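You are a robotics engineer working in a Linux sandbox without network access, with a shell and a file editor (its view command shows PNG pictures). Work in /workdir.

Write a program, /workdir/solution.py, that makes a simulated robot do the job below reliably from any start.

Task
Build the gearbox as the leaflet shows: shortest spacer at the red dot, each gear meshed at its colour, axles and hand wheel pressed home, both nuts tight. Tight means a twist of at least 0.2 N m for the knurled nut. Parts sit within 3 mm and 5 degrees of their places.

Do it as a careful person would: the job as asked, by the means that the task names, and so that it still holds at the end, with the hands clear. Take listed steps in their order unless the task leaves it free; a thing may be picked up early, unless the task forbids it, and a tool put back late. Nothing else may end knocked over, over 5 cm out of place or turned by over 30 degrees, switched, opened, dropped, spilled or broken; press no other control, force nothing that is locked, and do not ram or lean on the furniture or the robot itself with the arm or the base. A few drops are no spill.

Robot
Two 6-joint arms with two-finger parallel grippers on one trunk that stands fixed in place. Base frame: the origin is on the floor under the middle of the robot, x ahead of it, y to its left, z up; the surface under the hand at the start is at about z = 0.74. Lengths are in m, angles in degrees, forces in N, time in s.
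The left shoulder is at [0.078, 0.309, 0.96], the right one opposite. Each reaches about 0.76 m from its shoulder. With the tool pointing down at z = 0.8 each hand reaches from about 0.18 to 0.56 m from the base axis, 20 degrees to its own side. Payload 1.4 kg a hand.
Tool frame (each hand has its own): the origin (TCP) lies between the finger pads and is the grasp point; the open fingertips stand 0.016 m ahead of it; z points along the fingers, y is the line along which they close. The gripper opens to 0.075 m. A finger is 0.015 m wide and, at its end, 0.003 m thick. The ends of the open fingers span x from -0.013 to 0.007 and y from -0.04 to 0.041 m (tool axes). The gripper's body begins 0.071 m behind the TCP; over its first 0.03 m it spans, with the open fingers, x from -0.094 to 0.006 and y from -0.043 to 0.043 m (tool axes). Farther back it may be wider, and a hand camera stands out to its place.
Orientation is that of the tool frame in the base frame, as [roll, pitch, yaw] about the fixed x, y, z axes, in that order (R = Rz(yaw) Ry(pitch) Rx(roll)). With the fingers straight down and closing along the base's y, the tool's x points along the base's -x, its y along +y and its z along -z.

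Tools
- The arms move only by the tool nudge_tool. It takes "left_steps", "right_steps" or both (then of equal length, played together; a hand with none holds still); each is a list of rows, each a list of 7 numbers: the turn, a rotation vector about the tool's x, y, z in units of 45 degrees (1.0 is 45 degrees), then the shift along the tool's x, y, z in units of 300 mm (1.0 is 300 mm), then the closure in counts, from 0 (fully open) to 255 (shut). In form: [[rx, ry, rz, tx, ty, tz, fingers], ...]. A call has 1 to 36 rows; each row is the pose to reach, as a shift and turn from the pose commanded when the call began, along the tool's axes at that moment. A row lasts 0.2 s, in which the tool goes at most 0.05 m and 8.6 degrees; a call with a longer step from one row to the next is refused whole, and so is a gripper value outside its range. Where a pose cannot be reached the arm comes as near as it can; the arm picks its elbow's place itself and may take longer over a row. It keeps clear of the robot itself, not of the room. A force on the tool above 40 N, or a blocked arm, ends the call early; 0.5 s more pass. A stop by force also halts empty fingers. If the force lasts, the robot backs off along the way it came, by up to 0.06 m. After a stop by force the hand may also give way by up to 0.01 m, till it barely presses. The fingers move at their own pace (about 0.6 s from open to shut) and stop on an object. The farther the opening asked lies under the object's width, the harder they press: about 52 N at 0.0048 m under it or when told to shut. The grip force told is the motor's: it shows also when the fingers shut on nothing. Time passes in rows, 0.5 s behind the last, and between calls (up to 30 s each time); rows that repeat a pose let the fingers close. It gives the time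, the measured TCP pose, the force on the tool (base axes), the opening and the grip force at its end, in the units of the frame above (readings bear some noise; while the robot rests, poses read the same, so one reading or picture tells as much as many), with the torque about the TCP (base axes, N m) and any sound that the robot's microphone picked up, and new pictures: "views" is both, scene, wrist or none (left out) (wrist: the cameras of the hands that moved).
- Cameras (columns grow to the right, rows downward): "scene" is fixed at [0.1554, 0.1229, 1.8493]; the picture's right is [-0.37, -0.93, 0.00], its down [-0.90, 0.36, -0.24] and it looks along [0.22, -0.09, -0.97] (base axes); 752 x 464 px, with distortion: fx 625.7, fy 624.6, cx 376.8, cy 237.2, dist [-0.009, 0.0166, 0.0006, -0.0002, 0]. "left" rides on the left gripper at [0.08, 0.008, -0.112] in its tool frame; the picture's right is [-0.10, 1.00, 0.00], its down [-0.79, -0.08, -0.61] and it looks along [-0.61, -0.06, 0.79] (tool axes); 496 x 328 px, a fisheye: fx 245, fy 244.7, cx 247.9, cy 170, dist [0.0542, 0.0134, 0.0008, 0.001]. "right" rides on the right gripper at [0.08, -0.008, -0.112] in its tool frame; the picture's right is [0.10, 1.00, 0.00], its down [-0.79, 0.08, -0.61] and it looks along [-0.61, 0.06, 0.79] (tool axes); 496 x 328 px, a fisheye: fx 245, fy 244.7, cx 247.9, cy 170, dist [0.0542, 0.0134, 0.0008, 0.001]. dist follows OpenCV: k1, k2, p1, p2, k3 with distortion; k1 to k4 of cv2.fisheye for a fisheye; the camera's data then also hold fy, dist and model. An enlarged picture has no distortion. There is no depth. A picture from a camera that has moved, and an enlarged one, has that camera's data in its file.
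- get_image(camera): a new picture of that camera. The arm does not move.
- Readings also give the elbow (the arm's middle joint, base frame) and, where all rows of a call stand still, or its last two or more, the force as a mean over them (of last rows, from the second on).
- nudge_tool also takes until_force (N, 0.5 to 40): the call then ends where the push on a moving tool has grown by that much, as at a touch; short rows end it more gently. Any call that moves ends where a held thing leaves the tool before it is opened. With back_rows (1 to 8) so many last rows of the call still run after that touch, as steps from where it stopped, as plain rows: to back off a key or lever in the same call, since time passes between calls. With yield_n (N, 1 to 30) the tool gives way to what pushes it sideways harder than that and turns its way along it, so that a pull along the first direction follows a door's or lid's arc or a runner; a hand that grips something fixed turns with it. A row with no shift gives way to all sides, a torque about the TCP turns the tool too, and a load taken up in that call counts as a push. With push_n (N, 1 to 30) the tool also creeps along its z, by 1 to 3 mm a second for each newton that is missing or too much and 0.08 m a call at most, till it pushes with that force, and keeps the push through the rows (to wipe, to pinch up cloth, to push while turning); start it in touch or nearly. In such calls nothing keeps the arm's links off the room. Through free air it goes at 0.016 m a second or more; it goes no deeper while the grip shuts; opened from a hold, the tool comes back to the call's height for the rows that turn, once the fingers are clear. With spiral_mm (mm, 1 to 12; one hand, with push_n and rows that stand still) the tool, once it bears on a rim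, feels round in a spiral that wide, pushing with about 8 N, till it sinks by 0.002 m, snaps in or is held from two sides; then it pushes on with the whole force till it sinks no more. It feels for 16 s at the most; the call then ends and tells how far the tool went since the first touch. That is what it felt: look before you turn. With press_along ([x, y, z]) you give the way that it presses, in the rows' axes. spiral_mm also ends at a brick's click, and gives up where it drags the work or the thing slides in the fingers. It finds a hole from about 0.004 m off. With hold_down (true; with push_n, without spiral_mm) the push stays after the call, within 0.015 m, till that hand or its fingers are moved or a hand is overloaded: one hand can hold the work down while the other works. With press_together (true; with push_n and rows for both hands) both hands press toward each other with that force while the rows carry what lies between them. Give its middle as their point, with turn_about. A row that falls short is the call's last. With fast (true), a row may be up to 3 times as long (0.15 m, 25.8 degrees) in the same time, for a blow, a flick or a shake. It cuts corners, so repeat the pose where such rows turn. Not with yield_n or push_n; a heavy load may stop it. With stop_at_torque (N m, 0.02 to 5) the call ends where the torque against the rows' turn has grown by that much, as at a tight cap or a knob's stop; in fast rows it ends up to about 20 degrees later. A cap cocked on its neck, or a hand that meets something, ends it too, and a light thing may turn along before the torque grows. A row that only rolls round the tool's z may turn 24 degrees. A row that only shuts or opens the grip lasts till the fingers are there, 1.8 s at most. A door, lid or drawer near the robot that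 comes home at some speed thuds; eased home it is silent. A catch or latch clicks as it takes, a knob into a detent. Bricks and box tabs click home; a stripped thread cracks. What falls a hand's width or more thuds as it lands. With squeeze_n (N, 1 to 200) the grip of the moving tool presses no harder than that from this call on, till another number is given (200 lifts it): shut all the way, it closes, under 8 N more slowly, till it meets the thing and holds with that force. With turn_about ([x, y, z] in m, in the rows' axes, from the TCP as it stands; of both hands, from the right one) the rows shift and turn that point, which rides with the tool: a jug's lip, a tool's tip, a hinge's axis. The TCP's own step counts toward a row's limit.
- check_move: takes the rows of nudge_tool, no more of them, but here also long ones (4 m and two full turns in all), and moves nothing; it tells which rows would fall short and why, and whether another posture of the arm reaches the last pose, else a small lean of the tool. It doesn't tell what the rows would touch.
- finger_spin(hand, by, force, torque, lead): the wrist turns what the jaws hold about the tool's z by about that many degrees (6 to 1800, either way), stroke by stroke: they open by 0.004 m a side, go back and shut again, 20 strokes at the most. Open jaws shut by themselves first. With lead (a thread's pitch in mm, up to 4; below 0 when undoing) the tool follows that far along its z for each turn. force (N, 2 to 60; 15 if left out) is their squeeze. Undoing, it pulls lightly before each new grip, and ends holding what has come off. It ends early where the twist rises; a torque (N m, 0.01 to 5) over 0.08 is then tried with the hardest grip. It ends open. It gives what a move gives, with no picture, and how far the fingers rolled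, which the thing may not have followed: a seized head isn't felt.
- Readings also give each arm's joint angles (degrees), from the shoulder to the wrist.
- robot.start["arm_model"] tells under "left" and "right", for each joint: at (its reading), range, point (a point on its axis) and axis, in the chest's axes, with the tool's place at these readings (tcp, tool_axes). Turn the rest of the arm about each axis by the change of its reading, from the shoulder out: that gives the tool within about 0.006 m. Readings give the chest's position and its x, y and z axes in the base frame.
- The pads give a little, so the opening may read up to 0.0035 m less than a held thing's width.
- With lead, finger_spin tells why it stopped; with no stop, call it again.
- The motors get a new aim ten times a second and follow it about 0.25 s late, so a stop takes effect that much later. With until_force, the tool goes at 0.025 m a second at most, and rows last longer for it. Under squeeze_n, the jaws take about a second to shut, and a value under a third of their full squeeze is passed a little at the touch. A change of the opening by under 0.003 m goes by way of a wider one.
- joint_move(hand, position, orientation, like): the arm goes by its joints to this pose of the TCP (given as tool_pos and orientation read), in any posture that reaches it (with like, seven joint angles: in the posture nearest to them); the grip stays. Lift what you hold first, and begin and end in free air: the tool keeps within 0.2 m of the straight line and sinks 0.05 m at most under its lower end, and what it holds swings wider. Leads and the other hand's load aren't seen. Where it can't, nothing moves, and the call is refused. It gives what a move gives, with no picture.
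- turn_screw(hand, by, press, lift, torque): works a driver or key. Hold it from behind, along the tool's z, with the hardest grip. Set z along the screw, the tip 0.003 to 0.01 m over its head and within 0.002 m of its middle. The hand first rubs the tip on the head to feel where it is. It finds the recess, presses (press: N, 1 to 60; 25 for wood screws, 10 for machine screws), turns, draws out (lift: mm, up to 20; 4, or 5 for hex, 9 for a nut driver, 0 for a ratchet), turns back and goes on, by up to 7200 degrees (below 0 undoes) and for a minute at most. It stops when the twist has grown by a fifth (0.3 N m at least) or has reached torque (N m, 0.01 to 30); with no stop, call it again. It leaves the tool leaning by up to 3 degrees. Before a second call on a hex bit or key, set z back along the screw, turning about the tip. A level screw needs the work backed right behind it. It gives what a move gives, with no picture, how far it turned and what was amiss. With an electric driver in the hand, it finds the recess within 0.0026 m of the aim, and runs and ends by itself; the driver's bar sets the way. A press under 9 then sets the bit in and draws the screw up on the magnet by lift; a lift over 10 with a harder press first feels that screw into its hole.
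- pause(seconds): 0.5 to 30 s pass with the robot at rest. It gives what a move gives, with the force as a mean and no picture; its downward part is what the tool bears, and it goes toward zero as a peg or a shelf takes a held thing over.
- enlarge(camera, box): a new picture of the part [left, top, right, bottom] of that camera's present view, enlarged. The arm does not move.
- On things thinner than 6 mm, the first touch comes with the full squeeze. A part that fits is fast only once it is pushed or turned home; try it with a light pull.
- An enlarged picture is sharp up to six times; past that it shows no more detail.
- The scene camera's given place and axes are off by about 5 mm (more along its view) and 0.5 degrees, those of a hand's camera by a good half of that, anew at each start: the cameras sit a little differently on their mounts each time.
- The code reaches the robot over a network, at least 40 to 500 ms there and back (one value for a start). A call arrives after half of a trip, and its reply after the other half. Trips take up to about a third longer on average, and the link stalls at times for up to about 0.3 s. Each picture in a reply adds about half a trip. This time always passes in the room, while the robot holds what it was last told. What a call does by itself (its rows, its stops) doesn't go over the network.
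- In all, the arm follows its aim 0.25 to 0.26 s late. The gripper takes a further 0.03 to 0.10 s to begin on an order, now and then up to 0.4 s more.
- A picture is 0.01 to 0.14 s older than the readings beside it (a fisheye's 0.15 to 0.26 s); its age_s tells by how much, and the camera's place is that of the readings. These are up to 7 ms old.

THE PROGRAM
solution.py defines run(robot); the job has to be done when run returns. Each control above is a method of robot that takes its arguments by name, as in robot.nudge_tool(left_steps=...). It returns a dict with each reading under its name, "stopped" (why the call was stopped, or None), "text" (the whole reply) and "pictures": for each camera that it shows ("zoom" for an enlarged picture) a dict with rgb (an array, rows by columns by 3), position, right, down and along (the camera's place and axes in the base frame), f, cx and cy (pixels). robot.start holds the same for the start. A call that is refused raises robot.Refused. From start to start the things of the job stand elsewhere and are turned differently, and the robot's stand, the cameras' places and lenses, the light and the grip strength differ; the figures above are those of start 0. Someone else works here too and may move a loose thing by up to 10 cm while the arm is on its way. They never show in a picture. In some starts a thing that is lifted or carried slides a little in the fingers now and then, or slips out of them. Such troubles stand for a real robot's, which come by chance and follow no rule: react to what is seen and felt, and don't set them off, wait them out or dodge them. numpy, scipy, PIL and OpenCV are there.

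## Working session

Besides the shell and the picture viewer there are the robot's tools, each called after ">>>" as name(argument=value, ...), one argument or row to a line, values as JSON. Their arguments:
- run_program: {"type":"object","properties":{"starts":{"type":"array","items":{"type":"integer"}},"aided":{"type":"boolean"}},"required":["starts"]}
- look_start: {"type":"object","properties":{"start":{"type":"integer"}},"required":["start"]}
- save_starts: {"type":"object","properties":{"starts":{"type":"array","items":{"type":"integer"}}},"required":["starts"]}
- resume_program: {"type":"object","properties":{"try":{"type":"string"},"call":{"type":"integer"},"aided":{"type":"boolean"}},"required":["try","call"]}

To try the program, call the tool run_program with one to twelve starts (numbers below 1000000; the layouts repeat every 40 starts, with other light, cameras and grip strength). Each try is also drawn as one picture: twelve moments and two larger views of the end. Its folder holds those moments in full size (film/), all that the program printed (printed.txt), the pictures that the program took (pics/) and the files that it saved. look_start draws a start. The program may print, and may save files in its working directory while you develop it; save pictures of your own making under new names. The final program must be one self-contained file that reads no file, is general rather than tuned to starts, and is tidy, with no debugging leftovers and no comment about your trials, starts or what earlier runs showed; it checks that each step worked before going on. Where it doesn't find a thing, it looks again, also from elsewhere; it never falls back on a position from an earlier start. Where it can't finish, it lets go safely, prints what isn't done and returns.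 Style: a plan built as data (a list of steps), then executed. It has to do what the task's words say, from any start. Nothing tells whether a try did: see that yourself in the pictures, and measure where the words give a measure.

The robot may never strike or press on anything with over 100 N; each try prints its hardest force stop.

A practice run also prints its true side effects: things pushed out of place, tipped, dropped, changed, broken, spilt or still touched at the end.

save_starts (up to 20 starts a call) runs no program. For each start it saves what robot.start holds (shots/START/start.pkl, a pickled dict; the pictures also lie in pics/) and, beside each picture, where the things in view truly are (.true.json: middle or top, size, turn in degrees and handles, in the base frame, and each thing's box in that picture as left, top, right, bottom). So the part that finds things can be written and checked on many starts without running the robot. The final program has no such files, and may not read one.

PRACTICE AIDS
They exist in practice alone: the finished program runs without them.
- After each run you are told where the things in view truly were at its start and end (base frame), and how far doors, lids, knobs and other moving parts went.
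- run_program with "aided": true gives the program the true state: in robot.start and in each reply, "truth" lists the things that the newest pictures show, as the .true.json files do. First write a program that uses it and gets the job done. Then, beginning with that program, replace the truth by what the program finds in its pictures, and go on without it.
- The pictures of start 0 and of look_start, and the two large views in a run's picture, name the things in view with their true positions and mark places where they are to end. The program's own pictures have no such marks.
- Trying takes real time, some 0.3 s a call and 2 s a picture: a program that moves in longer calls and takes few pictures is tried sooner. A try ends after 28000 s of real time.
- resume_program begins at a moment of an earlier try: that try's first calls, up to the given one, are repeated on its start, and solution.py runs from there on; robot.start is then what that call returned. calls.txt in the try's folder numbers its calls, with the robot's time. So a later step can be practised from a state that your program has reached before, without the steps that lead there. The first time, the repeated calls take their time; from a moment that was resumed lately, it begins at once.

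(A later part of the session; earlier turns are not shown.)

```bash
cd /workdir && cat src/80_mount.py src/85_screw.py
```

```text
# ---------------------------------------------------------------- picking and mounting

def grips(hand, part):
    """Whether the shut fingers, whose pads give a little, stand as wide as this part is."""
    return abs(hand.width + 1.5 - part.kind.width) < 3


def check_hold(hand):
    if not grips(hand, hand.holds):
        raise Trouble(f"the {hand.holds.name} is not in the fingers")


def take(route):
    """Shuts the fingers on the route's part."""
    hand, part = route.hand, route.part
    hand.fingers(0)
    hand.holds, hand.grip = part, inv(hand.tool) @ part.pose
    hand.grip[1, 3] -= (hand.grip @ part.kind.frame)[1, 3]
    check_hold(hand)


def hold(route, at, yaw):
    """Where the tool holds the route's part at this pose, facing most nearly toward `yaw`."""
    yaws = grip_yaws(route.part, at)
    nearest = yaws[np.abs(wrap(yaws - yaw)).argmin()]
    return holding_pose(route.part.kind, raised(at, route.high), nearest, route.lean)


def headroom(part, tool):
    """How far the part stands above the fingertips."""
    top = carry(part.pose, part.shape.corners)[:, 2].max()
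    return top - carry(tool, FINGERS[1][0].corners)[:, 2].min()


def pick(route, bench):
    """Looks at the route's part from near by, steers the fingers round it, and lifts it."""
    hand, part, kind = route.hand, route.part, route.part.kind

    def tool(height=0.0):
        return raised(hold(route, part.pose, route.pick_yaw), height)

    over, relief = headroom(part, tool()), Relief(bench.solids(part))
    lookout = max((in_reach(hand, tool(over + more)) for more in range(20, 100, 8)),
                  key=lambda at: min(relief.margin(hand_skin(at, kind.width + 20)), 7))
    travel(hand, lookout, bench, opening=kind.width + 20)
    see_loose(hand, part, bench, 14)
    hand.move(tool(over + 5), tool(), step=4, opening=kind.width + 2 * GAP)
    for allowed in (2.2, 2.2, 2.5, 3, 3.5):
        see_loose(hand, part, bench, 4)
        miss = tool()[:3, 3] - hand.tool[:3, 3]
        if not allowed < norm(miss) < 20:
            break
        hand.send([pose(0.7 * miss) @ hand.aim])
    if norm(miss) > allowed:
        hand.baulked.append(tool())
        raise Trouble(f"the fingers do not get round the {part.name}")
    part.rest = raised(part.pose, part.rest[2, 3] - part.pose[2, 3])
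    if part.fallen and route.high:
        hand.send([raised(hand.aim, min(miss[2], 0) - 2.5)] * 2)
    take(route)
    hand.move(tool(30), step=5)
    check_hold(hand)


def set_down(route, at, yaw, bench):
    """Stands the part in the hand on the bench or on a tray."""
    hand, part, kind = route.hand, route.part, route.part.kind

    def tool(height):
        turn = yaw_of(holding_pose(kind, np.eye(4), yaw, route.lean) @ hand.grip)
        return raised(spun(at, turn), height) @ inv(hand.grip)

    travel(hand, tool(30), bench)
    check_hold(hand)
    see_grip(hand, bench)
    hand.move(tool(-2), step=2)
    part.pose = part.rest = tool(0) @ hand.grip
    hand.fingers(kind.width + 2 * GAP)
    hand.holds = None
    hand.move(tool(headroom(part, tool(0)) + 8), step=4)


# The way of a hooking fingertip: how far beyond and how far over the part's far rim it passes.
HOOK = ((-10, 15), (6, 6), (6, 0), (2, -6), (-12, -6), (-28, -6), (-22, 4), (-22, 20))


def draw_near(hand, part, bench):
    """Hooks the shut fingers over a low part that is too far out for a grip, and pulls it in."""
    bearing, relief = hand.bearing(part.pose[:3, 3]), Relief(bench.solids(part))
    out = radial(bearing)

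    def path(turn):
        rim = part.pose[:3, 3] + part.shape.height * UP + part.kind.width / 2 * out
        return [pose(rim + beyond * out + over * UP - turn @ (-3, 0, FINGERTIP), turn)
                for beyond, over in HOOK]

    def leeway(turn):
        return min(min(hand.room(tool) / DEG, relief.margin(hand_skin(tool, 0)))
                   for tool in path(turn))

    turn = max((tool_turn(bearing, lean) @ rot(side * np.pi / 2 * UP)
                for lean in np.arange(20, 60) * DEG for side in (-1, 1)), key=leeway)
    if leeway(turn) <= 0 or part.shape.height > part.kind.width:
        raise Trouble(f"no hand gets at the {part.name}")
    travel(hand, path(turn)[0], bench, opening=part.kind.width + 20)
    see_loose(hand, part, bench, 14)
    hand.fingers(0)
    hand.move(*path(turn), step=3)
    part.pose = pose(-38 * out) @ part.pose


# Where a part is aimed in one attempt after the other: at its seat as seen, then round about it.
# The first number counts away from the arm's foot.
ASIDES = [(0, 0), (0, 0), (-1.3, 0), (0, 0), (-0.4, 1.2), (-0.4, -1.2), (1.2, 0), (0, 0), (-2.3, 0),
          (-1.2, 2), (-1.2, -2), (1.2, 2), (1.2, -2), (2.3, 0)]
WRIST = (-44, 0, -220)          # the point of the tool from which a blocked arm pushes


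class Mounting:
    """Brings the part in a hand to its seat. Heights are counted from the seat."""

    def __init__(self, route, step, bench):
        self.route, self.step, self.bench = route, step, bench
        self.hand, self.part = route.hand, route.part
        self.entry = step.entry - step.level
        self.bores = grid(STUD_X if self.part.shape is BRIDGE else (0,), (0,), (0,))
        self.lag = np.zeros(3)          # how far a sinking tool stays beside its commanded place
        self.twist_lag = 0.0
        self.sway = np.zeros(3)         # how far the rod's top stands off its place
        self.aside = np.zeros(3)        # how far beside the seat the part is aimed
        self.turn = 0.0                 # the same for the teeth of a gear
        self.hand.heard = ""

    @property
    def seat(self):
        """The pose that the part is to end in, turned as the hand will bring it."""
        step, base = self.step, self.bench.base
        held = tool_turn(self.route.place_yaw, self.route.lean) @ self.hand.grip[:3, :3]
        yaw = yaw_of(held) - yaw_of(base)
        if self.part.shape is BRIDGE:
            yaw = 0
        elif step.action == "mesh":
            driver = yaw_of(self.bench.mounted(PLAN[PLAN.index(step) - 1]).seat)
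            meshed = self.turn - (PINION_TEETH.count * driver + np.pi) / WHEEL_TEETH.count
            yaw += wrap(meshed - yaw, 2 * np.pi / WHEEL_TEETH.count)
        return pose(self.sway) @ base @ upright(step.x, 0, step.level, yaw)

    @property
    def offset(self):
        """The part's pose as seen from its seat."""
        return inv(self.seat) @ self.hand.tool @ self.hand.grip

    @property
    def height(self):
        """Under load the arm bends, so that it is read deeper than it is."""
        return carry(self.offset, self.bores)[:, 2].max() + 0.15 * max(self.hand.force[2], 0)

    @property
    def is_on(self):
        return self.height < self.entry - 2.8

    @property
    def astray(self):
        return norm((carry(self.offset, self.bores) - self.bores)[:, :2]).max() > 4

    @property
    def slant(self):
        """Where a leant hand slips to when its part is held up; drawn back, it pushes straight."""
        return self.hand.tool[:3, :3] @ unit(self.hand.grip[:3, 3] - WRIST) * (1, 1, 0)

    def tool_at(self, height):
        part = pose(self.aside - self.lag) @ self.seat @ upright(0, 0, height, -self.twist_lag)
        return part @ inv(self.hand.grip)

    def go(self, height, step=2.0, back=0.0):
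        self.hand.move(pose(-back * self.slant) @ self.tool_at(height), step=step)
        check_hold(self.hand)

    def see_sway(self):
        """Axles and the orange gear's hub have play; the bridge must also meet the firm studs."""
        step, bench = self.step, self.bench
        if step.entry == AXLE_TOP:
            axle = bench.mounted(step._replace(part="axle"))
            return see_rod_top(self.hand, AXLE, axle, bench)
        if self.part.shape in (HAND_WHEEL, BRIDGE):
            gear = bench.mounted(step._replace(part="orange gear", x=AXLE_X[3]))
            return see_rod_top(self.hand, HUB_ROD, gear, bench) / len(self.bores)
        return np.zeros(3)

    def approach(self):
        """Carries the part over its seat, by way of a place from which the seat shows."""
        hand, bench, step = self.hand, self.bench, self.step
        height = (STUD_TOP + 14 if step.entry else 14) - step.level
        marks = np.vstack([bore + 6 * radial(np.arange(6)) for bore in self.bores])
        marks = carry(bench.base, marks + (step.x, 0, step.entry + 1))
        if step.entry:
            travel(hand, viewpoint(hand, self.tool_at(height), marks, bench), bench)
        elif norm(self.offset[:2, 3]) > 10:
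            travel(hand, in_reach(hand, self.tool_at(height + STUD_TOP)), bench)
            see_base(hand, bench)
            self.go(height, step=15)
        check_hold(hand)
        see_grip(hand, bench)
        see_base(hand, bench)
        self.sway = self.see_sway()
        self.go(height, step=8)
        hand.take_aim()

    def hover(self, height):
        self.go(self.entry + height, back=0.8)
        miss = self.seat[:3, :3] @ self.offset[:3, 3] - self.aside + 0.8 * self.slant
        self.lag += 0.5 * miss * (1, 1, 0)
        self.twist_lag += 0.5 * yaw_of(self.offset)

    def enter(self):
        """Lowers the part onto its rod or into its hole, and tells whether it went on."""
        self.hover(8)
        follow_base(self.hand, self.bench)
        self.hover(4)
        for depth, back in ((7, 0),) if self.part.shape is BRIDGE else ((5, 2), (10, 8)):
            if not self.is_on:
                self.go(self.entry - depth, back=back)
        if not self.is_on and self.part.shape is not BRIDGE:
            self.wriggle()
        return self.is_on and ("snap" in self.hand.heard or not self.astray)

    def wriggle(self):
        """Turns the part to and fro under a light push, so that its chamfer finds the way."""
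        hand, relief = self.hand, Relief(self.bench.solids(self.part))
        pushing = pose(-4 * self.slant) @ self.tool_at(self.entry - 8)
        tools = [turned(pushing, 12 * DEG * np.sin(phase) * UP, self.seat[:3, 3])
                 for phase in np.linspace(0, 2 * np.pi, 13)]
        hand.move(pushing, *(tool for tool in tools if hand.room(tool) > 0
                             and relief.margin(hand_skin(raised(tool, 8), hand.width))), step=5)
        check_hold(hand)

    def sink(self, to):
        """Lowers the part along its rod; where it catches, it is lifted and turned a little."""
        for _ in range(16):
            goal = max(self.height - 16, to - 1)
            self.go(goal, step=3)
            if self.height < to + 4.5:
                return True
            if self.height > goal + 5:
                self.go(min(self.height + 6, self.entry - 1), step=3)
                self.turn += 2 * np.pi / WHEEL_TEETH.count * 0.38
                self.go(self.height)
        return False

    def press(self):
        """Presses ever harder until the part snaps in, and once more to bring it right home."""
        hand = self.hand
        for beyond in (8, 11, 14, 17, 19):
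            snapped = "snap" in hand.heard
            self.go(-beyond)
            if snapped or hand.force[2] > 30:
                break
        return "snap" in hand.heard or self.height < 3

    def bring_home(self):
        if self.step.action == "press":
            return self.press()
        return self.sink(THREAD if self.step.action == "screw" else self.route.drop)

    def let_go(self):
        """Takes the load off, opens the fingers and lifts them clear."""
        hand, part, step = self.hand, self.part, self.step
        height = self.height
        self.go(height, step=5)
        top = max(STUD_TOP - step.level, height + part.shape.height)
        away = self.tool_at(top - part.kind.tips + 12)
        seat = inv(self.bench.base) @ pose(-self.sway) @ self.seat
        self.bench.seat(part, raised(seat, THREAD * (step.action == "screw")))
        hand.fingers(part.kind.width + 5)
        hand.holds = None
        hand.move(away, step=8)
        hand.take_aim()

    def run(self):
        """Tries to put the part on, measuring anew each time, and lets it go once it is home."""
        for aside in ASIDES:
            self.aside = rot(self.hand.bearing(self.seat[:3, 3]) * UP) @ (*aside, 0)
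            self.approach()
            if self.enter() and self.bring_home():
                return self.let_go()
            self.go(self.entry + 14, step=4)
        raise Trouble(f"the {self.part.name} does not go on")


# ---------------------------------------------------------------- running a nut down

TWIST = 0.35                    # N m, well over what counts as tight


def widest_stroke(hands, nut, seat, bench):
    """The hand, its lean and the yaws with which one grip turns the nut farthest clockwise."""
    relief, options = Relief(bench.solids(nut)), []
    for hand, lean in itertools.product(hands, LEANS):
        def free(yaw):
            tool = holding_pose(nut.kind, seat, yaw, lean)
            return pose_cost(hand, nut.kind, tool, 18, relief) < 2.2
        for is_free, yaws in itertools.groupby(hand.bearing(seat[:3, 3]) - span(80, 8) * DEG, free):
            yaws = np.array(list(yaws))
            if is_free:
                options.append((np.ptp(yaws) - abs(lean - 15 * DEG), hand, lean, yaws))
    if not options:
        raise Trouble("no hand can turn the nut")
    return max(options, key=lambda option: option[0])[1:]


class Screwing:
    """Turns a nut that stands on its stud, stroke by stroke, until it is tight."""

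    def __init__(self, hands, step, bench):
        self.step, self.bench, self.nut = step, bench, bench.mounted(step)
        self.hand, self.lean, self.yaws = widest_stroke(
            hands, self.nut, bench.base @ upright(step.x, 0, step.level), bench)
        self.middle = self.yaws.mean()
        self.opening = self.nut.kind.width + 14

    def hold(self, yaw, height=0.0):
        return holding_pose(self.nut.kind, raised(self.nut.pose, height), yaw, self.lean)

    @property
    def yaw(self):
        return self.middle + yaw_of(self.hand.tool @ inv(self.hold(self.middle)))

    def turn_to(self, yaw, height=0.0, **options):
        yaws = np.linspace(self.yaw, yaw, 2 + int(abs(yaw - self.yaw) / (6.5 * DEG)))[1:]
        return self.hand.move(*(self.hold(each, height) for each in yaws), **options)

    def follow_nut(self):
        """Corrects the place of the base plate, which may creep, by where the nut is seen."""
        nut, bench = self.nut, self.bench
        found = locate(self.hand.look(carry(nut.pose, NUT.corners), 14), NUT, nut.pose,
                       np.diag([5, 5, 2]), (4, 4, 1, 0.01, 0.01, 0), bench.solids(nut))
        if found.support > 0.5:
            bench.move_base(pose((found.pose - nut.pose)[:3, 3] * (1, 1, 0)) @ bench.base)

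    def stroke(self):
        """Gives how far the nut was turned, and whether its twist stopped the hand."""
        hand, nut = self.hand, self.nut
        self.turn_to(self.yaws[0])
        hand.take_aim()
        hand.fingers(0)
        gripped, first = grips(hand, nut), self.yaw
        stopped = gripped and self.turn_to(self.yaws[-1], -1, stop_at_torque=TWIST)
        angle = first - self.yaw
        hand.fingers(self.opening)
        if not gripped:
            raise Trouble("the nut is not in the fingers")
        sunk = min(angle / (2 * np.pi), nut.seat[2, 3] - self.step.level)
        self.bench.seat(nut, raised(nut.seat, -sunk))
        return angle, bool(stopped) and "torque" in stopped

    def run(self):
        """The nut is tight when its twist has stopped two strokes, the second almost at once."""
        hand, bench = self.hand, self.bench
        travel(hand, self.hold(self.middle, 22), bench, opening=self.opening)
        self.follow_nut()
        hand.move(self.hold(self.middle, 18), self.hold(self.middle), step=4)
        self.follow_nut()
        total, stops = 0.0, 0
        for number in range(1, 100):
            angle, stopped = self.stroke()
            total, stops = total + angle, (stops + 1) * stopped
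            tight = stops > 1 and angle < 20 * DEG
            if tight or total > 2 * np.pi * (THREAD + 2):
                break
            if number % 5 == 0:
                self.turn_to(self.middle)
                self.follow_nut()
        self.turn_to(self.middle)
        hand.move(self.hold(self.middle, 26), step=8)
        if not tight:
            raise Trouble("the nut does not come tight")
```

```bash
cd /workdir && cat src/90_job.py; cat dev/geo.py; cat dev/build.py
```

```text
# ---------------------------------------------------------------- the job

ATTEMPTS = 6                    # at a step
CHOICES = 12                    # of a grip, while the robot finds the chosen one out of reach


class Job:
    """Carries out steps, one hand at a time, and gets over what goes wrong in them."""

    def __init__(self, robot):
        self.hands = [Hand(robot, "left"), Hand(robot, "right")]
        self.hand = None                # the hand that is out over the bench
        self.route = None               # how the part in it was taken
        self.part = None                # the part that was last reached for
        self.bench = None
        self.looks = 0

    def get_ready(self):
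        """Calibrates both arms and finds everything on the bench."""
        calibration, pictures = Calibration(self.hands), []
        for hand in self.hands:
            swing(hand, home(hand))
        for hand in self.hands:
            pictures += calibrate(hand, calibration)
            measured = 0
            for picture in survey(hand):
                pictures.append(picture)
                measured += measured < 2 and measure_fingers(hand, calibration)
        calibration.weed()
        for picture in pictures:
            picture.place()
        self.bench = Bench(calibration.base)
        self.bench.take_stock(pictures, ())

    def use(self, hand):
        """Sends the hand that is out back home, unless it is the one that is wanted."""
        if self.hand not in (None, hand):
            travel(self.hand, home(self.hand), self.bench)
        self.hand = hand

    def seek_at(self, name, place):
        """Looks closely for a part that may lie in any way at this place."""
        self.use(min(self.hands, key=lambda hand: norm(hand.foot - place)))
        pictures = list(close_views(self.hand, place, KINDS[name].shape.size, self.bench))
        part = examine(pictures, name, place, self.bench) if pictures else None
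        if part:
            self.bench.parts.append(part)

    def seek(self, name, pictures, places, known):
        """Seeks round these places for the parts of this name that stand at no known place."""
        bench = self.bench
        doubtful = [part for part in bench.loose(name)
                    if all(norm((part.pose - other.pose)[:3, 3]) > 6 for other in known)]
        bench.parts = [part for part in bench.parts if part not in doubtful]
        for near in places:
            if not bench.missing(name):
                break
            for place in stray_places(pictures, KINDS[name].shape, near, bench):
                if bench.missing(name):
                    self.seek_at(name, place)
        bench.parts += doubtful[:bench.missing(name)]

    def look_again(self):
        """Surveys the whole bench anew, each time from other places."""
        self.use(None)
        self.looks += 1
        aside = (0, -25, 20)[self.looks % 3]
        pictures = [picture for hand in self.hands for picture in survey(hand, aside)]
        self.bench.find_base(pictures)
        self.bench.take_stock(pictures, [hand.holds for hand in self.hands])
        return pictures

    def choose(self, step, parts):
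        """The best plan for any of these parts at whose ends the arm stays clear of the robot."""
        for _ in range(CHOICES):
            plan = cheapest(best_plan(self.hands, part, step, self.bench) for part in parts)
            cost, route, spot = plan
            if cost == np.inf:
                break
            goal = self.bench.base @ upright(step.x, 0, step.level) if spot is None else spot
            ends = [hold(route, route.part.pose, route.pick_yaw),
                    holding_pose(route.part.kind, raised(goal, route.high + route.drop),
                                 route.place_yaw, route.lean)]
            self.use(route.hand)
            if route.hand.reaches(ends, route.part.kind.width + 2 * GAP):
                break
        return plan

    def fetch(self, step):
        """Gets a part for this step into a hand that can bring it to its seat."""
        bench = self.bench
        for _ in range(6):
            parts = bench.loose(step.part)
            if not parts:
                raise Trouble(f"no {step.part} is to be seen")
            cost, route, spot = self.choose(step, parts)
            self.part = route.part or parts[0]
            if cost == np.inf:
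                self.use(min(self.hands, key=lambda hand: norm(hand.foot - parts[0].pose[:3, 3])))
                draw_near(self.hand, parts[0], bench)
                continue
            self.route = route
            pick(route, bench)
            if spot is None:
                return
            set_down(route, raised(spot, route.drop), route.place_yaw, bench)
            self.part.fallen = False
            if tilt_of(spot) > DEG:
                bench.parts.remove(self.part)
                self.seek_at(step.part, carry(spot, self.part.shape.middle))
        raise Trouble(f"no hand can bring the {step.part} to its seat")

    def mount(self, step):
        if not any(hand.holds for hand in self.hands):
            self.fetch(step)
        route, bench = self.route, self.bench
        self.use(route.hand)
        route = mount_route(route, step, bench, Relief(bench.solids(route.part)))
        if route.cost == np.inf:
            self.put_back()
            raise Trouble(f"the {step.part} cannot be brought to its seat as it is held")
        Mounting(route, step, bench).run()

    def put_back(self):
        self.use(self.route.hand)
        set_down(self.route, self.route.part.rest, self.route.pick_yaw, self.bench)

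    def reseat(self, step):
        """Takes hold of a mounted part that stands too high, and brings it down."""
        bench, part = self.bench, self.bench.mounted(step)
        route = cheapest(pick_routes(self.hands, part, part.pose, Relief(bench.solids(part))))
        if route.cost == np.inf:
            raise Trouble(f"no hand gets at the {part.name}")
        self.use(route.hand)
        self.route = route = route._replace(place_yaw=route.pick_yaw)
        travel(route.hand, raised(hold(route, part.pose, route.pick_yaw), 30), bench,
               opening=part.kind.width + 2 * GAP)
        see_base(route.hand, bench)
        route.hand.move(hold(route, part.pose, route.pick_yaw), step=4)
        take(route)
        mounting = Mounting(route, step, bench)
        mounting.bring_home()
        mounting.let_go()

    def screw(self, step):
        for _ in range(CHOICES):
            screwing = Screwing(self.hands, step, self.bench)
            self.use(screwing.hand)
            if self.hand.reaches([screwing.hold(yaw) for yaw in screwing.yaws], screwing.opening):
                break
        screwing.run()

    def is_home(self, step):
        """Looks whether the step's part has gone all the way down."""
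        if self.hand is None or self.route.lean < 0:
            hand, place = self.route.hand, carry(self.bench.base, (step.x, 0, STUD_TOP + 35))
            self.use(hand)
            travel(hand, in_reach(hand, pose(place, tool_turn(hand.bearing(place), 15 * DEG))),
                   self.bench, opening=FULL_OPEN)
        return see_seated(self.hand, step, self.bench) < 2.8

    def attempt(self, step):
        """Does what is left to do of a step, and checks that its part is home."""
        if not self.bench.mounted(step):
            self.mount(step)
        part, remedies = self.bench.mounted(step), [self.reseat] * 2
        if step.action == "screw":
            self.is_home(step)
            self.screw(step)
            remedies = [self.screw]
        while not self.is_home(step):
            if not remedies:
                raise Trouble(f"the {step.part} stands too high")
            remedies.pop()(step)
        self.bench.seat(part, upright(step.x, 0, step.level, yaw_of(part.seat)))

    def free_hand(self):
        """After a mishap, opens fingers that have lost their part."""
        hand = self.hand
        if hand and hand.holds and not grips(hand, hand.holds):
            hand.holds.pose, hand.holds.fallen = hand.tool @ hand.grip, True
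            hand.holds = None
            hand.fingers(hand.width + 2 * GAP)

    def recover(self, step, closely):
        """Finds everything anew, and with `closely` also a part for this step that has fallen."""
        bench, part = self.bench, self.part
        held = any(hand.holds for hand in self.hands)
        if part in bench.loose(step.part) and not held:
            bench.parts.remove(part)
            closely = closely or part.fallen
        known = bench.loose(step.part)
        pictures = self.look_again()
        if closely and not held and not bench.mounted(step):
            places = [part.pose] if part and part.name == step.part else bench.trays + [bench.base]
            self.seek(step.part, pictures, [at[:3, 3] for at in places], known)
            for part in bench.loose(step.part):
                seat = inv(bench.base) @ part.pose
                in_line = norm(seat[:2, 3] - (step.x, 0)) < 4 and tilt_of(seat) < 0.1
                if in_line and seat[2, 3] < step.entry - 3:
                    bench.seat(part, upright(step.x, 0, seat[2, 3], yaw_of(seat)))

    def carry_out(self, step):
        for number in range(ATTEMPTS):
            try:
                if number:
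                    self.recover(step, closely=number > 1)
                return self.attempt(step)
            except Trouble as trouble:
                self.free_hand()
                if number == ATTEMPTS - 1:
                    raise
                print(f"Looking again, since {trouble}.")

    def leave(self):
        """Puts back what is still held, and takes the hands clear."""
        try:
            if any(hand.holds for hand in self.hands):
                self.put_back()
            self.use(None)
        except Exception as trouble:
            print(f"The hands are not clear, since {trouble}.")


def run(robot):
    job, left = Job(robot), list(PLAN)
    try:
        job.get_ready()
        while left:
            job.carry_out(left[0])
            left.pop(0)
    except Exception as trouble:        # whatever the cause, the hands have to let go and withdraw
        print(f"Stopped, since {trouble}. Not done:", ", ".join(step.part for step in left))
    else:
        print("The gearbox is built.")
    job.leave()
"""geometry test on synthetic layouts: perfect kinematics and vision. usage: geo.py module seed0 seed1 [steps]"""
import sys,pickle,glob,importlib,time,traceback; sys.path.insert(0,'/workdir/dev')
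sol=importlib.import_module(sys.argv[1]); globals().update({k:v for k,v in vars(sol).items() if not k.startswith('__')})
np.set_printoptions(precision=0,suppress=True,linewidth=200); cv2.setNumThreads(1)
class Fake:
    class Refused(Exception): pass
    def __getattr__(s,name):
        def call(**k):
            job=s.job; h=next(h for h in job.hands if h.name==k.get('camera') or h.name+'_steps' in k)
            if name=='check_move': return {'text':'every row is in reach'}
            if name!='nudge_tool':
                c=h.read@h.read_mount; d=dict(h.lens,position=c[:3,3]/1000,right=c[:3,0],down=c[:3,1],along=c[:3,2]); return dict(pictures={h.name:d,'zoom':d})
            rows=np.array(k[h.name+'_steps']); r=rows[-1]; p=h.aim@twist(np.r_[r[3:6]*300,r[:3]*45*DEG])
            d=np.diff(np.vstack([np.zeros(7),rows]),axis=0); q=Rotation.from_rotvec(np.vstack([np.zeros(3),rows[:,:3]])*45*DEG)
            if not(norm(d[:,3:6]).max()*300<50 and (q[:-1].inv()*q[1:]).magnitude().max()<8.6*DEG): raise s.Refused('long row')
            for r2 in rows[::2]: s.room=min(s.room,joint_room(inverse(h.aim@twist(np.r_[r2[3:6]*300,r2[:3]*45*DEG]),h.foot)))
            w=75*(1-r[6]/255); w=w if w>1 else job.route.part.kind.width-1.5; stop=None
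            if 'stop_at_torque' in k: job.bench.seat(job.part,upright(job.part.seat[0,3],0,68)); p=h.read; stop='torque'
            return {'text':'','stopped':stop,h.name+'_tool_pos':p[:3,3]/1000,h.name+'_orientation':Rotation.from_matrix(p[:3,:3]).as_euler('xyz',degrees=True),h.name+'_grip_width':w/1000,h.name+'_ft_force':[0,0,0]}
        return call
def restore(f,R):
    C=dict(vars(sol)); C['robot']=R
    for k,v in KINDS.items(): C['K'+k]=v; C['S'+k]=v.shape
    for k in('LEAFLET','TRAY_RIM','BASE'):
        for i,q in enumerate(C[k].solids): C[f'{k}#{i}']=q
    class U(pickle.Unpickler):
        def persistent_load(s,k): return C[k]
    job=U(open(f,'rb')).load()[0]
    for h in job.hands: h.baulked=[]
    for p in job.bench.parts: p.__dict__.update(Part(p.name,p.pose).__dict__)
    R.job=job; return job
FILES=sorted(glob.glob('/workdir/runs/033_*/ck0.pkl')+glob.glob('/workdir/state/pp_*_0.pkl'))
notes=[]
def fakefit(pictures,shape,at,spread,reaches,solids=(),*a,**k):
    if shape is BASE and spread[0]==5:
        p=pictures[0]; e,px,n=edges_in_view(p,shape,at,solids); ok=((px>(40,10))&(px<(456,315))).all(1); e=chosen(e,ok); px=px[ok]; n=n[ok]
        if len(px)<10: return Fit(at,0,None)
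        J=np.array([((p.pixels(carry(at@twist(d),e.points))-px)*n).sum(1)/1e-4 for d in 1e-4*np.eye(6)]).T
        C=np.linalg.inv(J.T@J/.5**2+np.diag(1/np.array(spread)**2)); S=carry_spread(pose((-cur.x,0,-cur.entry)),C)
        notes.append(('sd',np.sqrt(np.linalg.eigvalsh(S[:2,:2]).max())))
    return Fit(at,1 if shape is not BASE_LOOKS[1] else 0,None)
def fakelocate(p,shape,at,ways,spread,solids):
    n=len(edges_in_view(p,shape.cues[-1] if isinstance(shape,Rod) and sys._getframe(1).f_code.co_name=='see_rod_top' else shape,at,solids)[1]); notes.append((sys._getframe(1).f_code.co_name,n)); return Fit(at,1*(n>=10),None)
sol.fit=fakefit; sol.locate=fakelocate
def make(seed):
    rng=np.random.default_rng(seed); R=Fake(); f=FILES[seed%len(FILES)]; job=restore(f,R); b=job.bench
    if seed>=len(FILES):
        rel=Relief(b.solids(*BASE.solids))
        for _ in range(300):
            at=upright(*(b.base[:2,3]+rng.uniform(-1,1,2)*(45,50)),762,rng.uniform(0,7))
            if 270<at[0,3]<560 and rel.margin(carry(at,grid(span(125,5),span(40,5),(-19,))),743)==12: b.base=at; break
    return job,R,f
if __name__=='__main__':
  only=[int(v) for v in sys.argv[4].split(',')] if len(sys.argv)>4 else range(18)
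  for seed in range(int(sys.argv[2]),int(sys.argv[3])):
    job,R,f=make(seed); b=job.bench; t=time.time(); out=[]; sds=[]
    for i,cur in enumerate(PLAN):
        notes.clear(); R.room=1
        if i in only:
            try: job.attempt(cur)
            except Trouble as e: out.append(f'{i} TROUBLE {e}')
            sd=[v for k,v in notes if k=='sd']; sds+=sd[:-1]; tag=f'{i}{job.route.hand.name[0]}{job.route.lean/DEG:.0f}' if job.route else i
            if sd and max(sd[-2:])>.7: out.append(f'{tag} sd '+'/'.join('%.1f'%v for v in sd))
            out+=[f'{tag} {k} {v}' for k,v in notes if k!='sd' and v<20]
            if R.room<-3*DEG: out.append(f'{tag} room {R.room/DEG:.0f}')
        if not b.mounted(cur):
            b.seat(b.loose(cur.part)[0],upright(cur.x,0,cur.level))
            for h in job.hands: h.holds=None; h.read=h.aim=h.reading_for(home(h))
    print(seed,f.split('start')[1][:3],b.base[:2,3],'%.0f'%(yaw_of(b.base)/DEG),'%.0fs'%(time.time()-t),'sd %.2f'%np.mean(sds),'; '.join(out),flush=True)
import glob,sys
src=''.join(open(f).read() for f in sorted(glob.glob('/workdir/src/*.py'))).rstrip('\n')+'\n'
open('/workdir/dev/sol.py','w').write(src)
if len(sys.argv)>1:
    if sys.argv[1]=='final': open('/workdir/solution.py','w').write(src)
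    else: open('/workdir/solution.py','w').write(src+'\n\n'+''.join(open('/workdir/dev/'+f).read() for f in sys.argv[1:]))
```

```bash
cd /workdir && cat src/40_shapes.py src/45_parts.py; sed -n 1,80p src/60_bench.py
```

```text
# ---------------------------------------------------------------- shapes

class Shape:
    """A rigid thing: its paint, its convex pieces, and the edges that it shows to an eye."""

    def __init__(self, paint, solids, edges=None):
        self.paint, self.solids, self.fixed_edges = paint, solids, edges
        self.corners = np.vstack([solid.corners for solid in solids])
        self.height = self.corners[:, 2].max()
        self.middle = self.height / 2 * UP
        self.size = norm(self.corners - self.middle).max()
        self.is_long = self.height > 0.8 * np.ptp(self.corners[:, 0])
        self.cues = [self]              # the outlines by which it is sought

    def all_edges(self, eye):
        return self.fixed_edges

    def edges(self, eye):
        edges = self.all_edges(eye)
        own = [(np.eye(4), solid) for solid in self.solids]
        return chosen(edges, ~hidden(eye, edges.points + 0.1 * edges.outward, own))


class Round(Shape):
    """A stack of drums (radius, foot, top) on one axis, with circles (radius, height) on top."""

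    def __init__(self, paint, drums, circles=(), chamfer=0.0):
        self.drums = [(radius, foot + chamfer, top - chamfer) for radius, foot, top in drums]
        super().__init__(paint, [Solid(np.vstack([drum(*d).corners, drum(r - chamfer, *z).corners]))
                                 for d, (r, *z) in zip(self.drums, drums)])
        self.circles, self.radius = circles, max(d[0] for d in drums)

    def all_edges(self, eye):
        pieces = [ring_edges(height * UP, radius, outline=False) for radius, height in self.circles]
        facing = np.arctan2(eye[1], eye[0])
        for radius, foot, top in self.drums:
            half = np.arccos(min(1.0, radius / np.hypot(eye[0], eye[1])))
            near, far = (facing - half, facing + half), (facing + half, facing - half + 2 * np.pi)
            for level, open_face in ((top, eye[2] > top), (foot, eye[2] < foot)):
                if open_face:
                    pieces.append(ring_edges(level * UP, radius, arc=far))
                if half > 0:
                    pieces.append(ring_edges(level * UP, radius, outline=not open_face, arc=near))
            for out in radial(near) if half > 0 else ():
                pieces.append(line_edges(radius * out + foot * UP, radius * out + top * UP, out))
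        edges = joined(pieces)
        own = [(np.eye(4), solid) for solid in self.solids]
        backed = hidden(eye, edges.points + 0.6 * edges.outward, own, beyond=200)
        return edges._replace(outline=edges.outline & ~backed)


class Rod(Round):
    """A rod or tube with chamfered ends. It is sought by its cap as much as by its sides, and by
    their contrast rather than by a colour."""

    def __init__(self, radius, length, chamfer, *bore):
        circles = [(each, length) for each in (radius - chamfer, *bore)]
        super().__init__("steel", [(radius, 0, length)], circles, chamfer)
        self.cues = [self, Shape("steel", self.solids, joined(
            [ring_edges(z * UP, r) for r, z in circles + [(radius, length - chamfer)]]))]


def spacer(length):
    return Round("black", [(7, 0, length)], [(6.5, length), (4.9, length)], 0.5)


Teeth = namedtuple("Teeth", "count root foot top")
WHEEL_TEETH = Teeth(28, 25.4, 0.0, 8.0)
PINION_TEETH = Teeth(12, 9.4, 8.0, 22.0)
TOOTH = 4.2                     # a tooth's length


def tooth_edges(teeth):
    """The rim of a toothed wheel's upper face; one tooth points along x."""
    pieces, pitch, half = [], 2 * np.pi / teeth.count, 1.3 / teeth.root
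    for angle in pitch * np.arange(teeth.count):
        pieces.append(ring_edges(teeth.top * UP, teeth.root, outline=False,
                                 arc=(angle + half, angle + pitch - half)))
    return joined(pieces)


class Gear(Shape):
    """A stack of toothed wheels, which may carry a plain hub."""

    def __init__(self, paint, teeth=(WHEEL_TEETH, PINION_TEETH), hub=None):
        self.teeth, self.hub = teeth, hub
        rims = [tooth_edges(each) for each in teeth]
        if not hub:
            rims.append(ring_edges(teeth[-1].top * UP, 4.3, hole=True, outline=False))

        def drums(tooth):
            return [(each.root + tooth, each.foot, each.top) for each in teeth] \
                + ([(hub.radius, teeth[-1].top, hub.height)] if hub else [])
        super().__init__(paint, [drum(*d) for d in drums(TOOTH)], joined(rims))
        self.cues = [Round(paint, drums(0.7 * TOOTH))]
        self.radius = WHEEL_TEETH.root + TOOTH

    def all_edges(self, eye):
        if not self.hub:
            return self.fixed_edges
        edges = joined([self.fixed_edges, self.hub.all_edges(eye)])
        return edges._replace(outline=edges.outline & False)

    def phased(self, picture, at, solids=()):
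        """The pose turned about its axis so that the teeth lie as the picture shows them."""
        turns, colours = np.arange(0, 90, 0.25) * DEG, np.log(picture.rgb + 10)
        merit = np.zeros(len(turns))
        solids = list(solids) + [(at, solid) for solid in self.solids]
        angles = np.arange(0, 360, 1.0) * DEG
        for teeth in self.teeth:
            face, ring = (carry(at, (teeth.root + out) * radial(angles) + (teeth.top + 0.05) * UP)
                          for out in (-1.5, 1.6))
            seen = picture.shows(ring, solids) & picture.shows(face, solids)
            if seen.sum() < 40:
                continue
            face, ring = sample(colours, picture.pixels(np.array([face[seen], ring[seen]])))
            flat = np.exp(-norm(face - ring) / 0.25)
            wave = ((flat - flat.mean()) * np.exp(1j * teeth.count * angles[seen])).mean()
            merit += (wave * np.exp(-1j * teeth.count * turns)).real
        return at @ upright(0, 0, 0, wrap(turns[merit.argmax()], np.pi / 2))


class Plate(Shape):
    """The base plate. A side that shows as a narrow band gives its edge `depth` under the top."""

    def __init__(self, depth):
        self.depth, self.rim = depth, plate_edges(250, 80, 12.3, 0)
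        self.marks = joined([ring_edges((x, y, 0), radius, hole=True)
                             for y, radius in ((-31, 5.95), (0, 4)) for x in AXLE_X])
        solids = [block((-123, 123), (-38, 38), (-PLATE, -0.1))]
        solids += [drum(3, 0, STUD_TOP, x) for x in STUD_X]
        super().__init__("white", solids, joined([self.rim, self.marks]))

    def all_edges(self, eye):
        facing = (unit(eye - self.rim.points) * self.rim.outward).sum(1, keepdims=True)
        lowered = self.rim.points - self.depth * UP * ((facing > 0) & (facing < 0.3))
        return joined([self.rim._replace(points=lowered), self.marks])


def finger_edges(width):
    """The edges of its own fingers that a hand's camera sees, in the tool's frame."""
    pieces = []
    for side in (-1, 1):
        def at(x, thick, z):
            return x, side * (width / 2 + thick), z
        pieces += [line_edges(at(5.7, 3.0, 12), at(5.7, 7.9, -14.5), (0, side, 0)),
                   line_edges(at(5.7, 7.9, -14.5), at(5.7, 18.7, -40), (0, side, 0)),
                   line_edges(at(-6.9, 0, 12), at(-19.4, 0, -1.5), (0, -side, 0)),
                   line_edges(at(-19.4, 0.05, -1.5), at(-47.4, 2.05, -32), (0, -side, 0)),
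                   line_edges(at(5.7, 0.4, 13.7), at(5.7, 2.2, 13.7), UP, 0.4)]
    return joined(pieces)


BASE = Plate(0)
BASE_LOOKS = (BASE, Plate(16.2))        # which of the two stands out depends on the light
BASE_RIM = Shape("white", BASE.solids[:1], BASE.rim)
AXLE = Rod(4, 88, 1.5)
HUB = Round("orange", [(9, 7.5, 34)], [(8.5, 34), (4.8, 34)], 0.5)
HUB_ROD = Rod(9, 26.5, 0.5, 4.8)
PILLAR = Round("yellow", [(10, 0, 62)], [(9.5, 62), (3.9, 62)], 0.5)
NUT = Round("brass", [(12.7, 3, 13), (8, 0, 3.4)], [(12.5, 13), (3.9, 13)], 0.3)
HAND_WHEEL = Round("purple", [(21.55, 0, 15.5)])
BRIDGE_HOLES = joined([ring_edges((x, 0, 6), radius, hole=True, outline=False)
                       for x, radius in zip(STUD_X + AXLE_X, (3.8, 3.8, 4.8, 4.8, 4.8, 10))])
BRIDGE = Shape("teal", [block((-117, 117), (-16.8, 16.8), (0, 5.9))],
               joined([plate_edges(236, 34, 5, 6), BRIDGE_HOLES]))
BRIDGE.cues.append(Shape("steel", BRIDGE.solids,
                         BRIDGE_HOLES._replace(outline=~BRIDGE_HOLES.outline)))
SOCKETS = grid((81,), (-87.5, -32.5, 22.5, 77.5), (TRAY - TABLE,))
TRAY_RIM = Shape("grey", [block((-125, 125), (-125, 125), (0, TRAY - TABLE))]
                 + walls(125, 125, 5, (0, 9)), plate_edges(250, 250, 10, 6, 8))
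FLOORS = (BASE.solids[0], TRAY_RIM.solids[0])
AXLE_RACK = [block((x - 7, x + 7), (y - 7, y + 7), (0, 26)) for x, y, _ in SOCKETS] \
    + [block((6, 12), (y - 3, y + 3), (0, 12)) for _, y, _ in SOCKETS] \
    + [block(xs, (y - 5, y + 5), (0, top)) for y in (-35, 25)
       for xs, top in (((-97, -51), 15.5), ((-97, -92), 21), ((-56, -51), 21))]
GEAR_RACK = [block((82, 88), (y - 3, y + 3), (0, 18)) for y in (-85, -20)]
LEAFLET = Shape("grey",
                [block((0.4 * z, 180), (-212, 212), (0, z + 20)) for z in range(0, 280, 20)],
                joined([line_edges((0, -210, 2), (0, 210, 2), (-1, 0, 0), 8)]
                       + [line_edges((0, y, 2), (40, y, 102), (0, y, 0), 5) for y in (-212, 212)]))


# ---------------------------------------------------------------- the parts and the plan

# A kind of part: how many there are, its width in the fingers, and how far above its foot the
# fingertips end when they hold it. For an unusual grip, another frame stands for the part's own.
Kind = namedtuple("Kind", "shape count width tips frame", defaults=[np.eye(4)])


def overturned_gear(paint, hub):
    teeth = [PINION_TEETH._replace(foot=0, top=hub), WHEEL_TEETH._replace(foot=hub, top=hub + 8)]
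    return Kind(Gear(paint, teeth), 1, 58.5, hub - 3)


KINDS = {
    "axle": Kind(AXLE, 4, 8, 60),
    "12 mm spacer": Kind(spacer(12), 1, 14, 3),
    "24 mm spacer": Kind(spacer(24), 1, 14, 11),
    "36 mm spacer": Kind(spacer(36), 1, 14, 20),
    "48 mm spacer": Kind(spacer(48), 1, 14, 30),
    "red gear": Kind(Gear("red"), 1, 26.3, 10),
    "blue gear": Kind(Gear("blue"), 1, 26.3, 10),
    "green gear": Kind(Gear("green"), 1, 26.3, 10),
    "orange gear": Kind(Gear("orange", [WHEEL_TEETH], HUB), 1, 18, 16),
    "pillar": Kind(PILLAR, 2, 20, 38),
    "bridge": Kind(BRIDGE, 1, 34, -7),
    "nut": Kind(NUT, 2, 26, 3),
    "hand wheel": Kind(HAND_WHEEL, 1, 44, 3),
}
# How those parts look and are held when upside down whose two ends are not alike.
OVERTURNED = {
    "red gear": overturned_gear("red", 14),
    "blue gear": overturned_gear("blue", 14),
    "green gear": overturned_gear("green", 14),
    "orange gear": overturned_gear("orange", 26),
    "nut": Kind(Round("brass", [(12.7, 0, 10), (8, 9.6, 13)], [(7.7, 13), (3.9, 13)], 0.3),
                1, 26, 1),
    "hand wheel": Kind(Round("purple", HAND_WHEEL.drums, [(9.3, HAND_WHEEL.height)]), 1, 44, 3),
}


class Part:
    """One of the gearbox's parts; a fallen one is given the kind that it was found as."""

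    def __init__(self, name, at, fallen_as=None):
        self.name, self.kind, self.fallen = name, fallen_as or KINDS[name], bool(fallen_as)
        self.shape = self.kind.shape
        self.is_overturned = self.shape is not KINDS[name].shape
        self.pose = at                  # where it was last seen
        self.rest = at                  # where it last stood loose
        self.seat = None                # once it is mounted, its pose on the base plate


# A step: the part, its place along the plate, the heights of its foot over the plate where it
# first meets what it goes onto and where it ends, and how it is brought home.
Step = namedtuple("Step", "part x entry level action")
PLAN = [Step("axle", x, 0, AXLE_TOP - AXLE.height, "press") for x in AXLE_X] + [
    Step("12 mm spacer", AXLE_X[0], AXLE_TOP, 0, "slide"),
    Step("24 mm spacer", AXLE_X[1], AXLE_TOP, 0, "slide"),
    Step("36 mm spacer", AXLE_X[2], AXLE_TOP, 0, "slide"),
    Step("48 mm spacer", AXLE_X[3], AXLE_TOP, 0, "slide"),
    Step("red gear", AXLE_X[0], AXLE_TOP, 12, "slide"),
    Step("blue gear", AXLE_X[1], AXLE_TOP, 24, "mesh"),
    Step("green gear", AXLE_X[2], AXLE_TOP, 36, "mesh"),
    Step("orange gear", AXLE_X[3], AXLE_TOP, 48, "mesh"),
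    Step("pillar", STUD_X[0], STUD_TOP, 0, "slide"),
    Step("pillar", STUD_X[1], STUD_TOP, 0, "slide"),
    Step("bridge", 0, STUD_TOP, 62, "slide"),
    Step("nut", STUD_X[0], STUD_TOP, 68, "screw"),
    Step("nut", STUD_X[1], STUD_TOP, 68, "screw"),
    Step("hand wheel", AXLE_X[3], HUB_TOP, 72, "press"),
]


# ---------------------------------------------------------------- getting to know the bench

BASE_CORNERS = grid((-128, 128), (-43, 43), (0,))
BASE_FACE = grid(span(128, 16), span(43, 21.5), (0,))
CALIBRATION_VIEWS = 10


def swing(hand, tool, **options):
    """Goes to a pose with all joints turning evenly."""
    return hand.move(*joint_path(hand, hand.tool, tool), step=40, **options)


def joint_path(hand, start, end):
    first, last = (inverse(hand.reading_for(tool), hand.foot) for tool in (start, end))
    length = norm(end[:3, 3] - start[:3, 3])
    count = 1 + int(max(np.abs(last - first).max() / (5 * DEG), length / 25))
    return [true_tool(forward(first + (last - first) * (i + 1) / count, hand.foot), hand.foot,
                      hand.error) for i in range(count)]


def post(hand, bearing, out, height, yaw=0.0, lean=0.0):
    """A pose told from the arm's foot, with angles in degrees, counted toward its own side."""
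    bearing, yaw = hand.side * bearing * DEG, hand.side * yaw * DEG
    place = np.r_[(hand.foot + out * radial(bearing))[:2], height]
    return pose(place, tool_turn(bearing + yaw, lean * DEG))


def home(hand):
    return post(hand, 35, 230, 990, -35)


def base_candidates(picture, near, reach, yaws, heights=(0,)):
    """Poses of the base plate whose outline shows best, the best first."""
    found, shifts = [], grid(span(reach, 8), span(reach, 8), heights)
    for yaw in yaws:
        found.append(best_shift([picture], BASE_RIM, upright(*near, TABLE + PLATE, yaw), shifts, 7))
    return [at for at, _ in sorted(found, key=lambda f: -f[1])[:4]]


def dot_contrast(picture, base):
    """How much darker the plate is at its dots than across from them; it tells its ends apart."""
    key = picture.key("white")
    plain, dotted = (sample(key, picture.pixels(carry(base, grid(AXLE_X, (y,), (0,))))[None])
                     for y in (31, -31))
    return np.median(plain - dotted)


def fit_base(picture, base, loose, solids=()):
    """Fits the plate in all six ways; it is expected within `loose` mm."""
    reaches = [r for r in (9, 9, 6, 4, 2.5) if r <= loose] + [1.5, 0.8, 0.5]
    return fit([picture], BASE, base, [2 * loose] * 3 + [loose * DEG] * 3, reaches, solids)


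def search_base(picture, near, reach):
    """The best fit of the base plate within `reach` of a place, turned in any way, or None."""
    best = None
    for guess in base_candidates(picture, near, reach, np.arange(0, 180, 4) * DEG, (-25, 0, 25)):
        for flip in (0, np.pi):
            found = fit_base(picture, guess @ upright(0, 0, 0, flip), 10)
            if found.support > 0.55 and dot_contrast(picture, found.pose) > 0.7 \
                    and (best is None or found.support > best.support):
                best = found
    return best


def first_sight(hand, calibration):
    """Finds the base plate while the arm's errors are still unknown."""
    for bearing, out, yaw, lean in ((-35, 270, 0, 18), (-45, 300, -10, 25), (-25, 330, -20, 15),
                                    (-50, 280, 15, 10)):
        swing(hand, post(hand, bearing, out, 1030, yaw, lean), opening=FULL_OPEN)
        found = search_base(hand.look(), (450, 50), 240)
        if found is None:
            continue
        picture = hand.look(carry(found.pose, BASE_CORNERS))
        found = fit_base(picture, found.pose, 6)
        if found.support > 0.6:
            white = sample(picture.rgb, picture.pixels(
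                carry(found.pose, grid(span(90, 10), (-15, 15, 25), (0,))))[None])[0]
            hand.white = np.median(white / white.mean(1, keepdims=True), 0)
            calibration.saw_base(picture, found)
```

```bash
cd /workdir && export OMP_NUM_THREADS=1 && python3 dev/build.py && (python3 dev/geo.py sol 0 24 14 > /tmp/g1.txt & python3 dev/geo.py sol 24 48 14 > /tmp/g2.txt; wait; cat /tmp/g1.txt /tmp/g2.txt)
```

```text
0 161 [415.  43.] 118 2s sd 0.33 
1 162 [409.  48.] 118 2s sd 0.89 14l0 sd 0.9/0.4
2 163 [538.  47.] -91 2s sd 0.47 
3 165 [522. 150.] -2 2s sd 0.32 
4 166 [469. 166.] 89 2s sd 0.68 14l5 see_rod_top 0
5 167 [421. 109.] 21 2s sd 0.51 
6 168 [387.  90.] 157 2s sd 0.35 
7 172 [380. -23.] 40 2s sd 0.50 14l0 see_rod_top 3
8 174 [531.  58.] -15 2s sd 0.35 
9 176 [446.  -8.] -18 2s sd 0.33 
10 178 [421.  43.] -81 2s sd 0.36 
11 179 [403.  44.] -171 2s sd 0.33 
12 24_ [260. -14.] -105 2s sd 0.36 
13 25_ [383.  -7.] 52 2s sd 0.50 
14 27_ [538. -25.] 16 2s sd 5.02 14l40 sd 5.0/0.5; 14l40 see_rod_top 0
15 31_ [440.  59.] 149 2s sd 0.29 
16 161 [401.  55.] 9 2s sd 0.47 14l0 see_rod_top 0
17 162 [397.  19.] 155 2s sd 0.33 
18 163 [529.  69.] 113 2s sd 1.19 14l25 sd 1.2/0.4; 14l25 see_rod_top 6
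19 165 [532. 143.] 177 2s sd 0.35 
20 166 [449. 162.] 49 2s sd 0.50 
21 167 [384. 122.] 33 2s sd 0.36 
22 168 [392. 101.] 20 2s sd 0.33 14l5 see_rod_top 0
23 172 [397.  -9.] 52 2s sd 0.68 14l0 see_rod_top 17
24 174 [531.  65.] -132 2s sd 1.10 14l45 sd 1.1/0.7
25 176 [422.  19.] 8 2s sd 0.52 
26 178 [392.  44.] 137 2s sd 0.33 
27 179 [420.  25.] 49 2s sd 0.90 14l0 sd 0.9/0.4
28 24_ [292.  25.] -53 2s sd 0.36 
29 25_ [342.  -7.] -152 2s sd 0.50 
30 27_ [547.   3.] -12 2s sd 0.40 
31 31_ [438.  76.] 16 2s sd 0.47 14l0 see_rod_top 0
32 161 [385.  50.] 151 2s sd 0.29 
33 162 [403.  55.] 4 2s sd 0.51 14l0 see_rod_top 0
34 163 [493.  85.] 97 2s sd 0.99 14l15 sd 1.0/0.4; 14l15 see_rod_top 0
35 165 [507. 146.] 15 2s sd 0.62 
36 166 [440. 156.] -2 2s sd 0.50 
37 167 [440. 125.] 28 2s sd 0.51 
38 168 [417.  90.] 176 2s sd 0.35 
39 172 [362. -15.] -43 2s sd 0.50 14l0 see_rod_top 3
40 174 [552.  78.] 18 2s sd 1.13 14l30 sd 1.1/0.4; 14l30 see_rod_top 17
41 176 [457.  15.] -15 2s sd 0.33 
42 178 [409.  40.] 76 2s sd 0.67 14l5 see_rod_top 0
43 179 [433.  53.] 90 2s sd 0.90 14l0 sd 0.9/0.4
44 24_ [302. -48.] -16 2s sd 0.50 14l0 see_rod_top 0
45 25_ [390.  -4.] -54 2s sd 0.31 
46 27_ [549.  18.] 34 2s sd nan 14 TROUBLE the base plate is not to be seen where it was
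47 31_ [462.  84.] -173 2s sd 0.29 
numpy/_core/fromnumeric.py:3860: RuntimeWarning: Mean of empty slice.
  return _methods._mean(a, axis=axis, dtype=dtype,
numpy/_core/_methods.py:144: RuntimeWarning: invalid value encountered in scalar divide
  ret = ret.dtype.type(ret / rcount)
```

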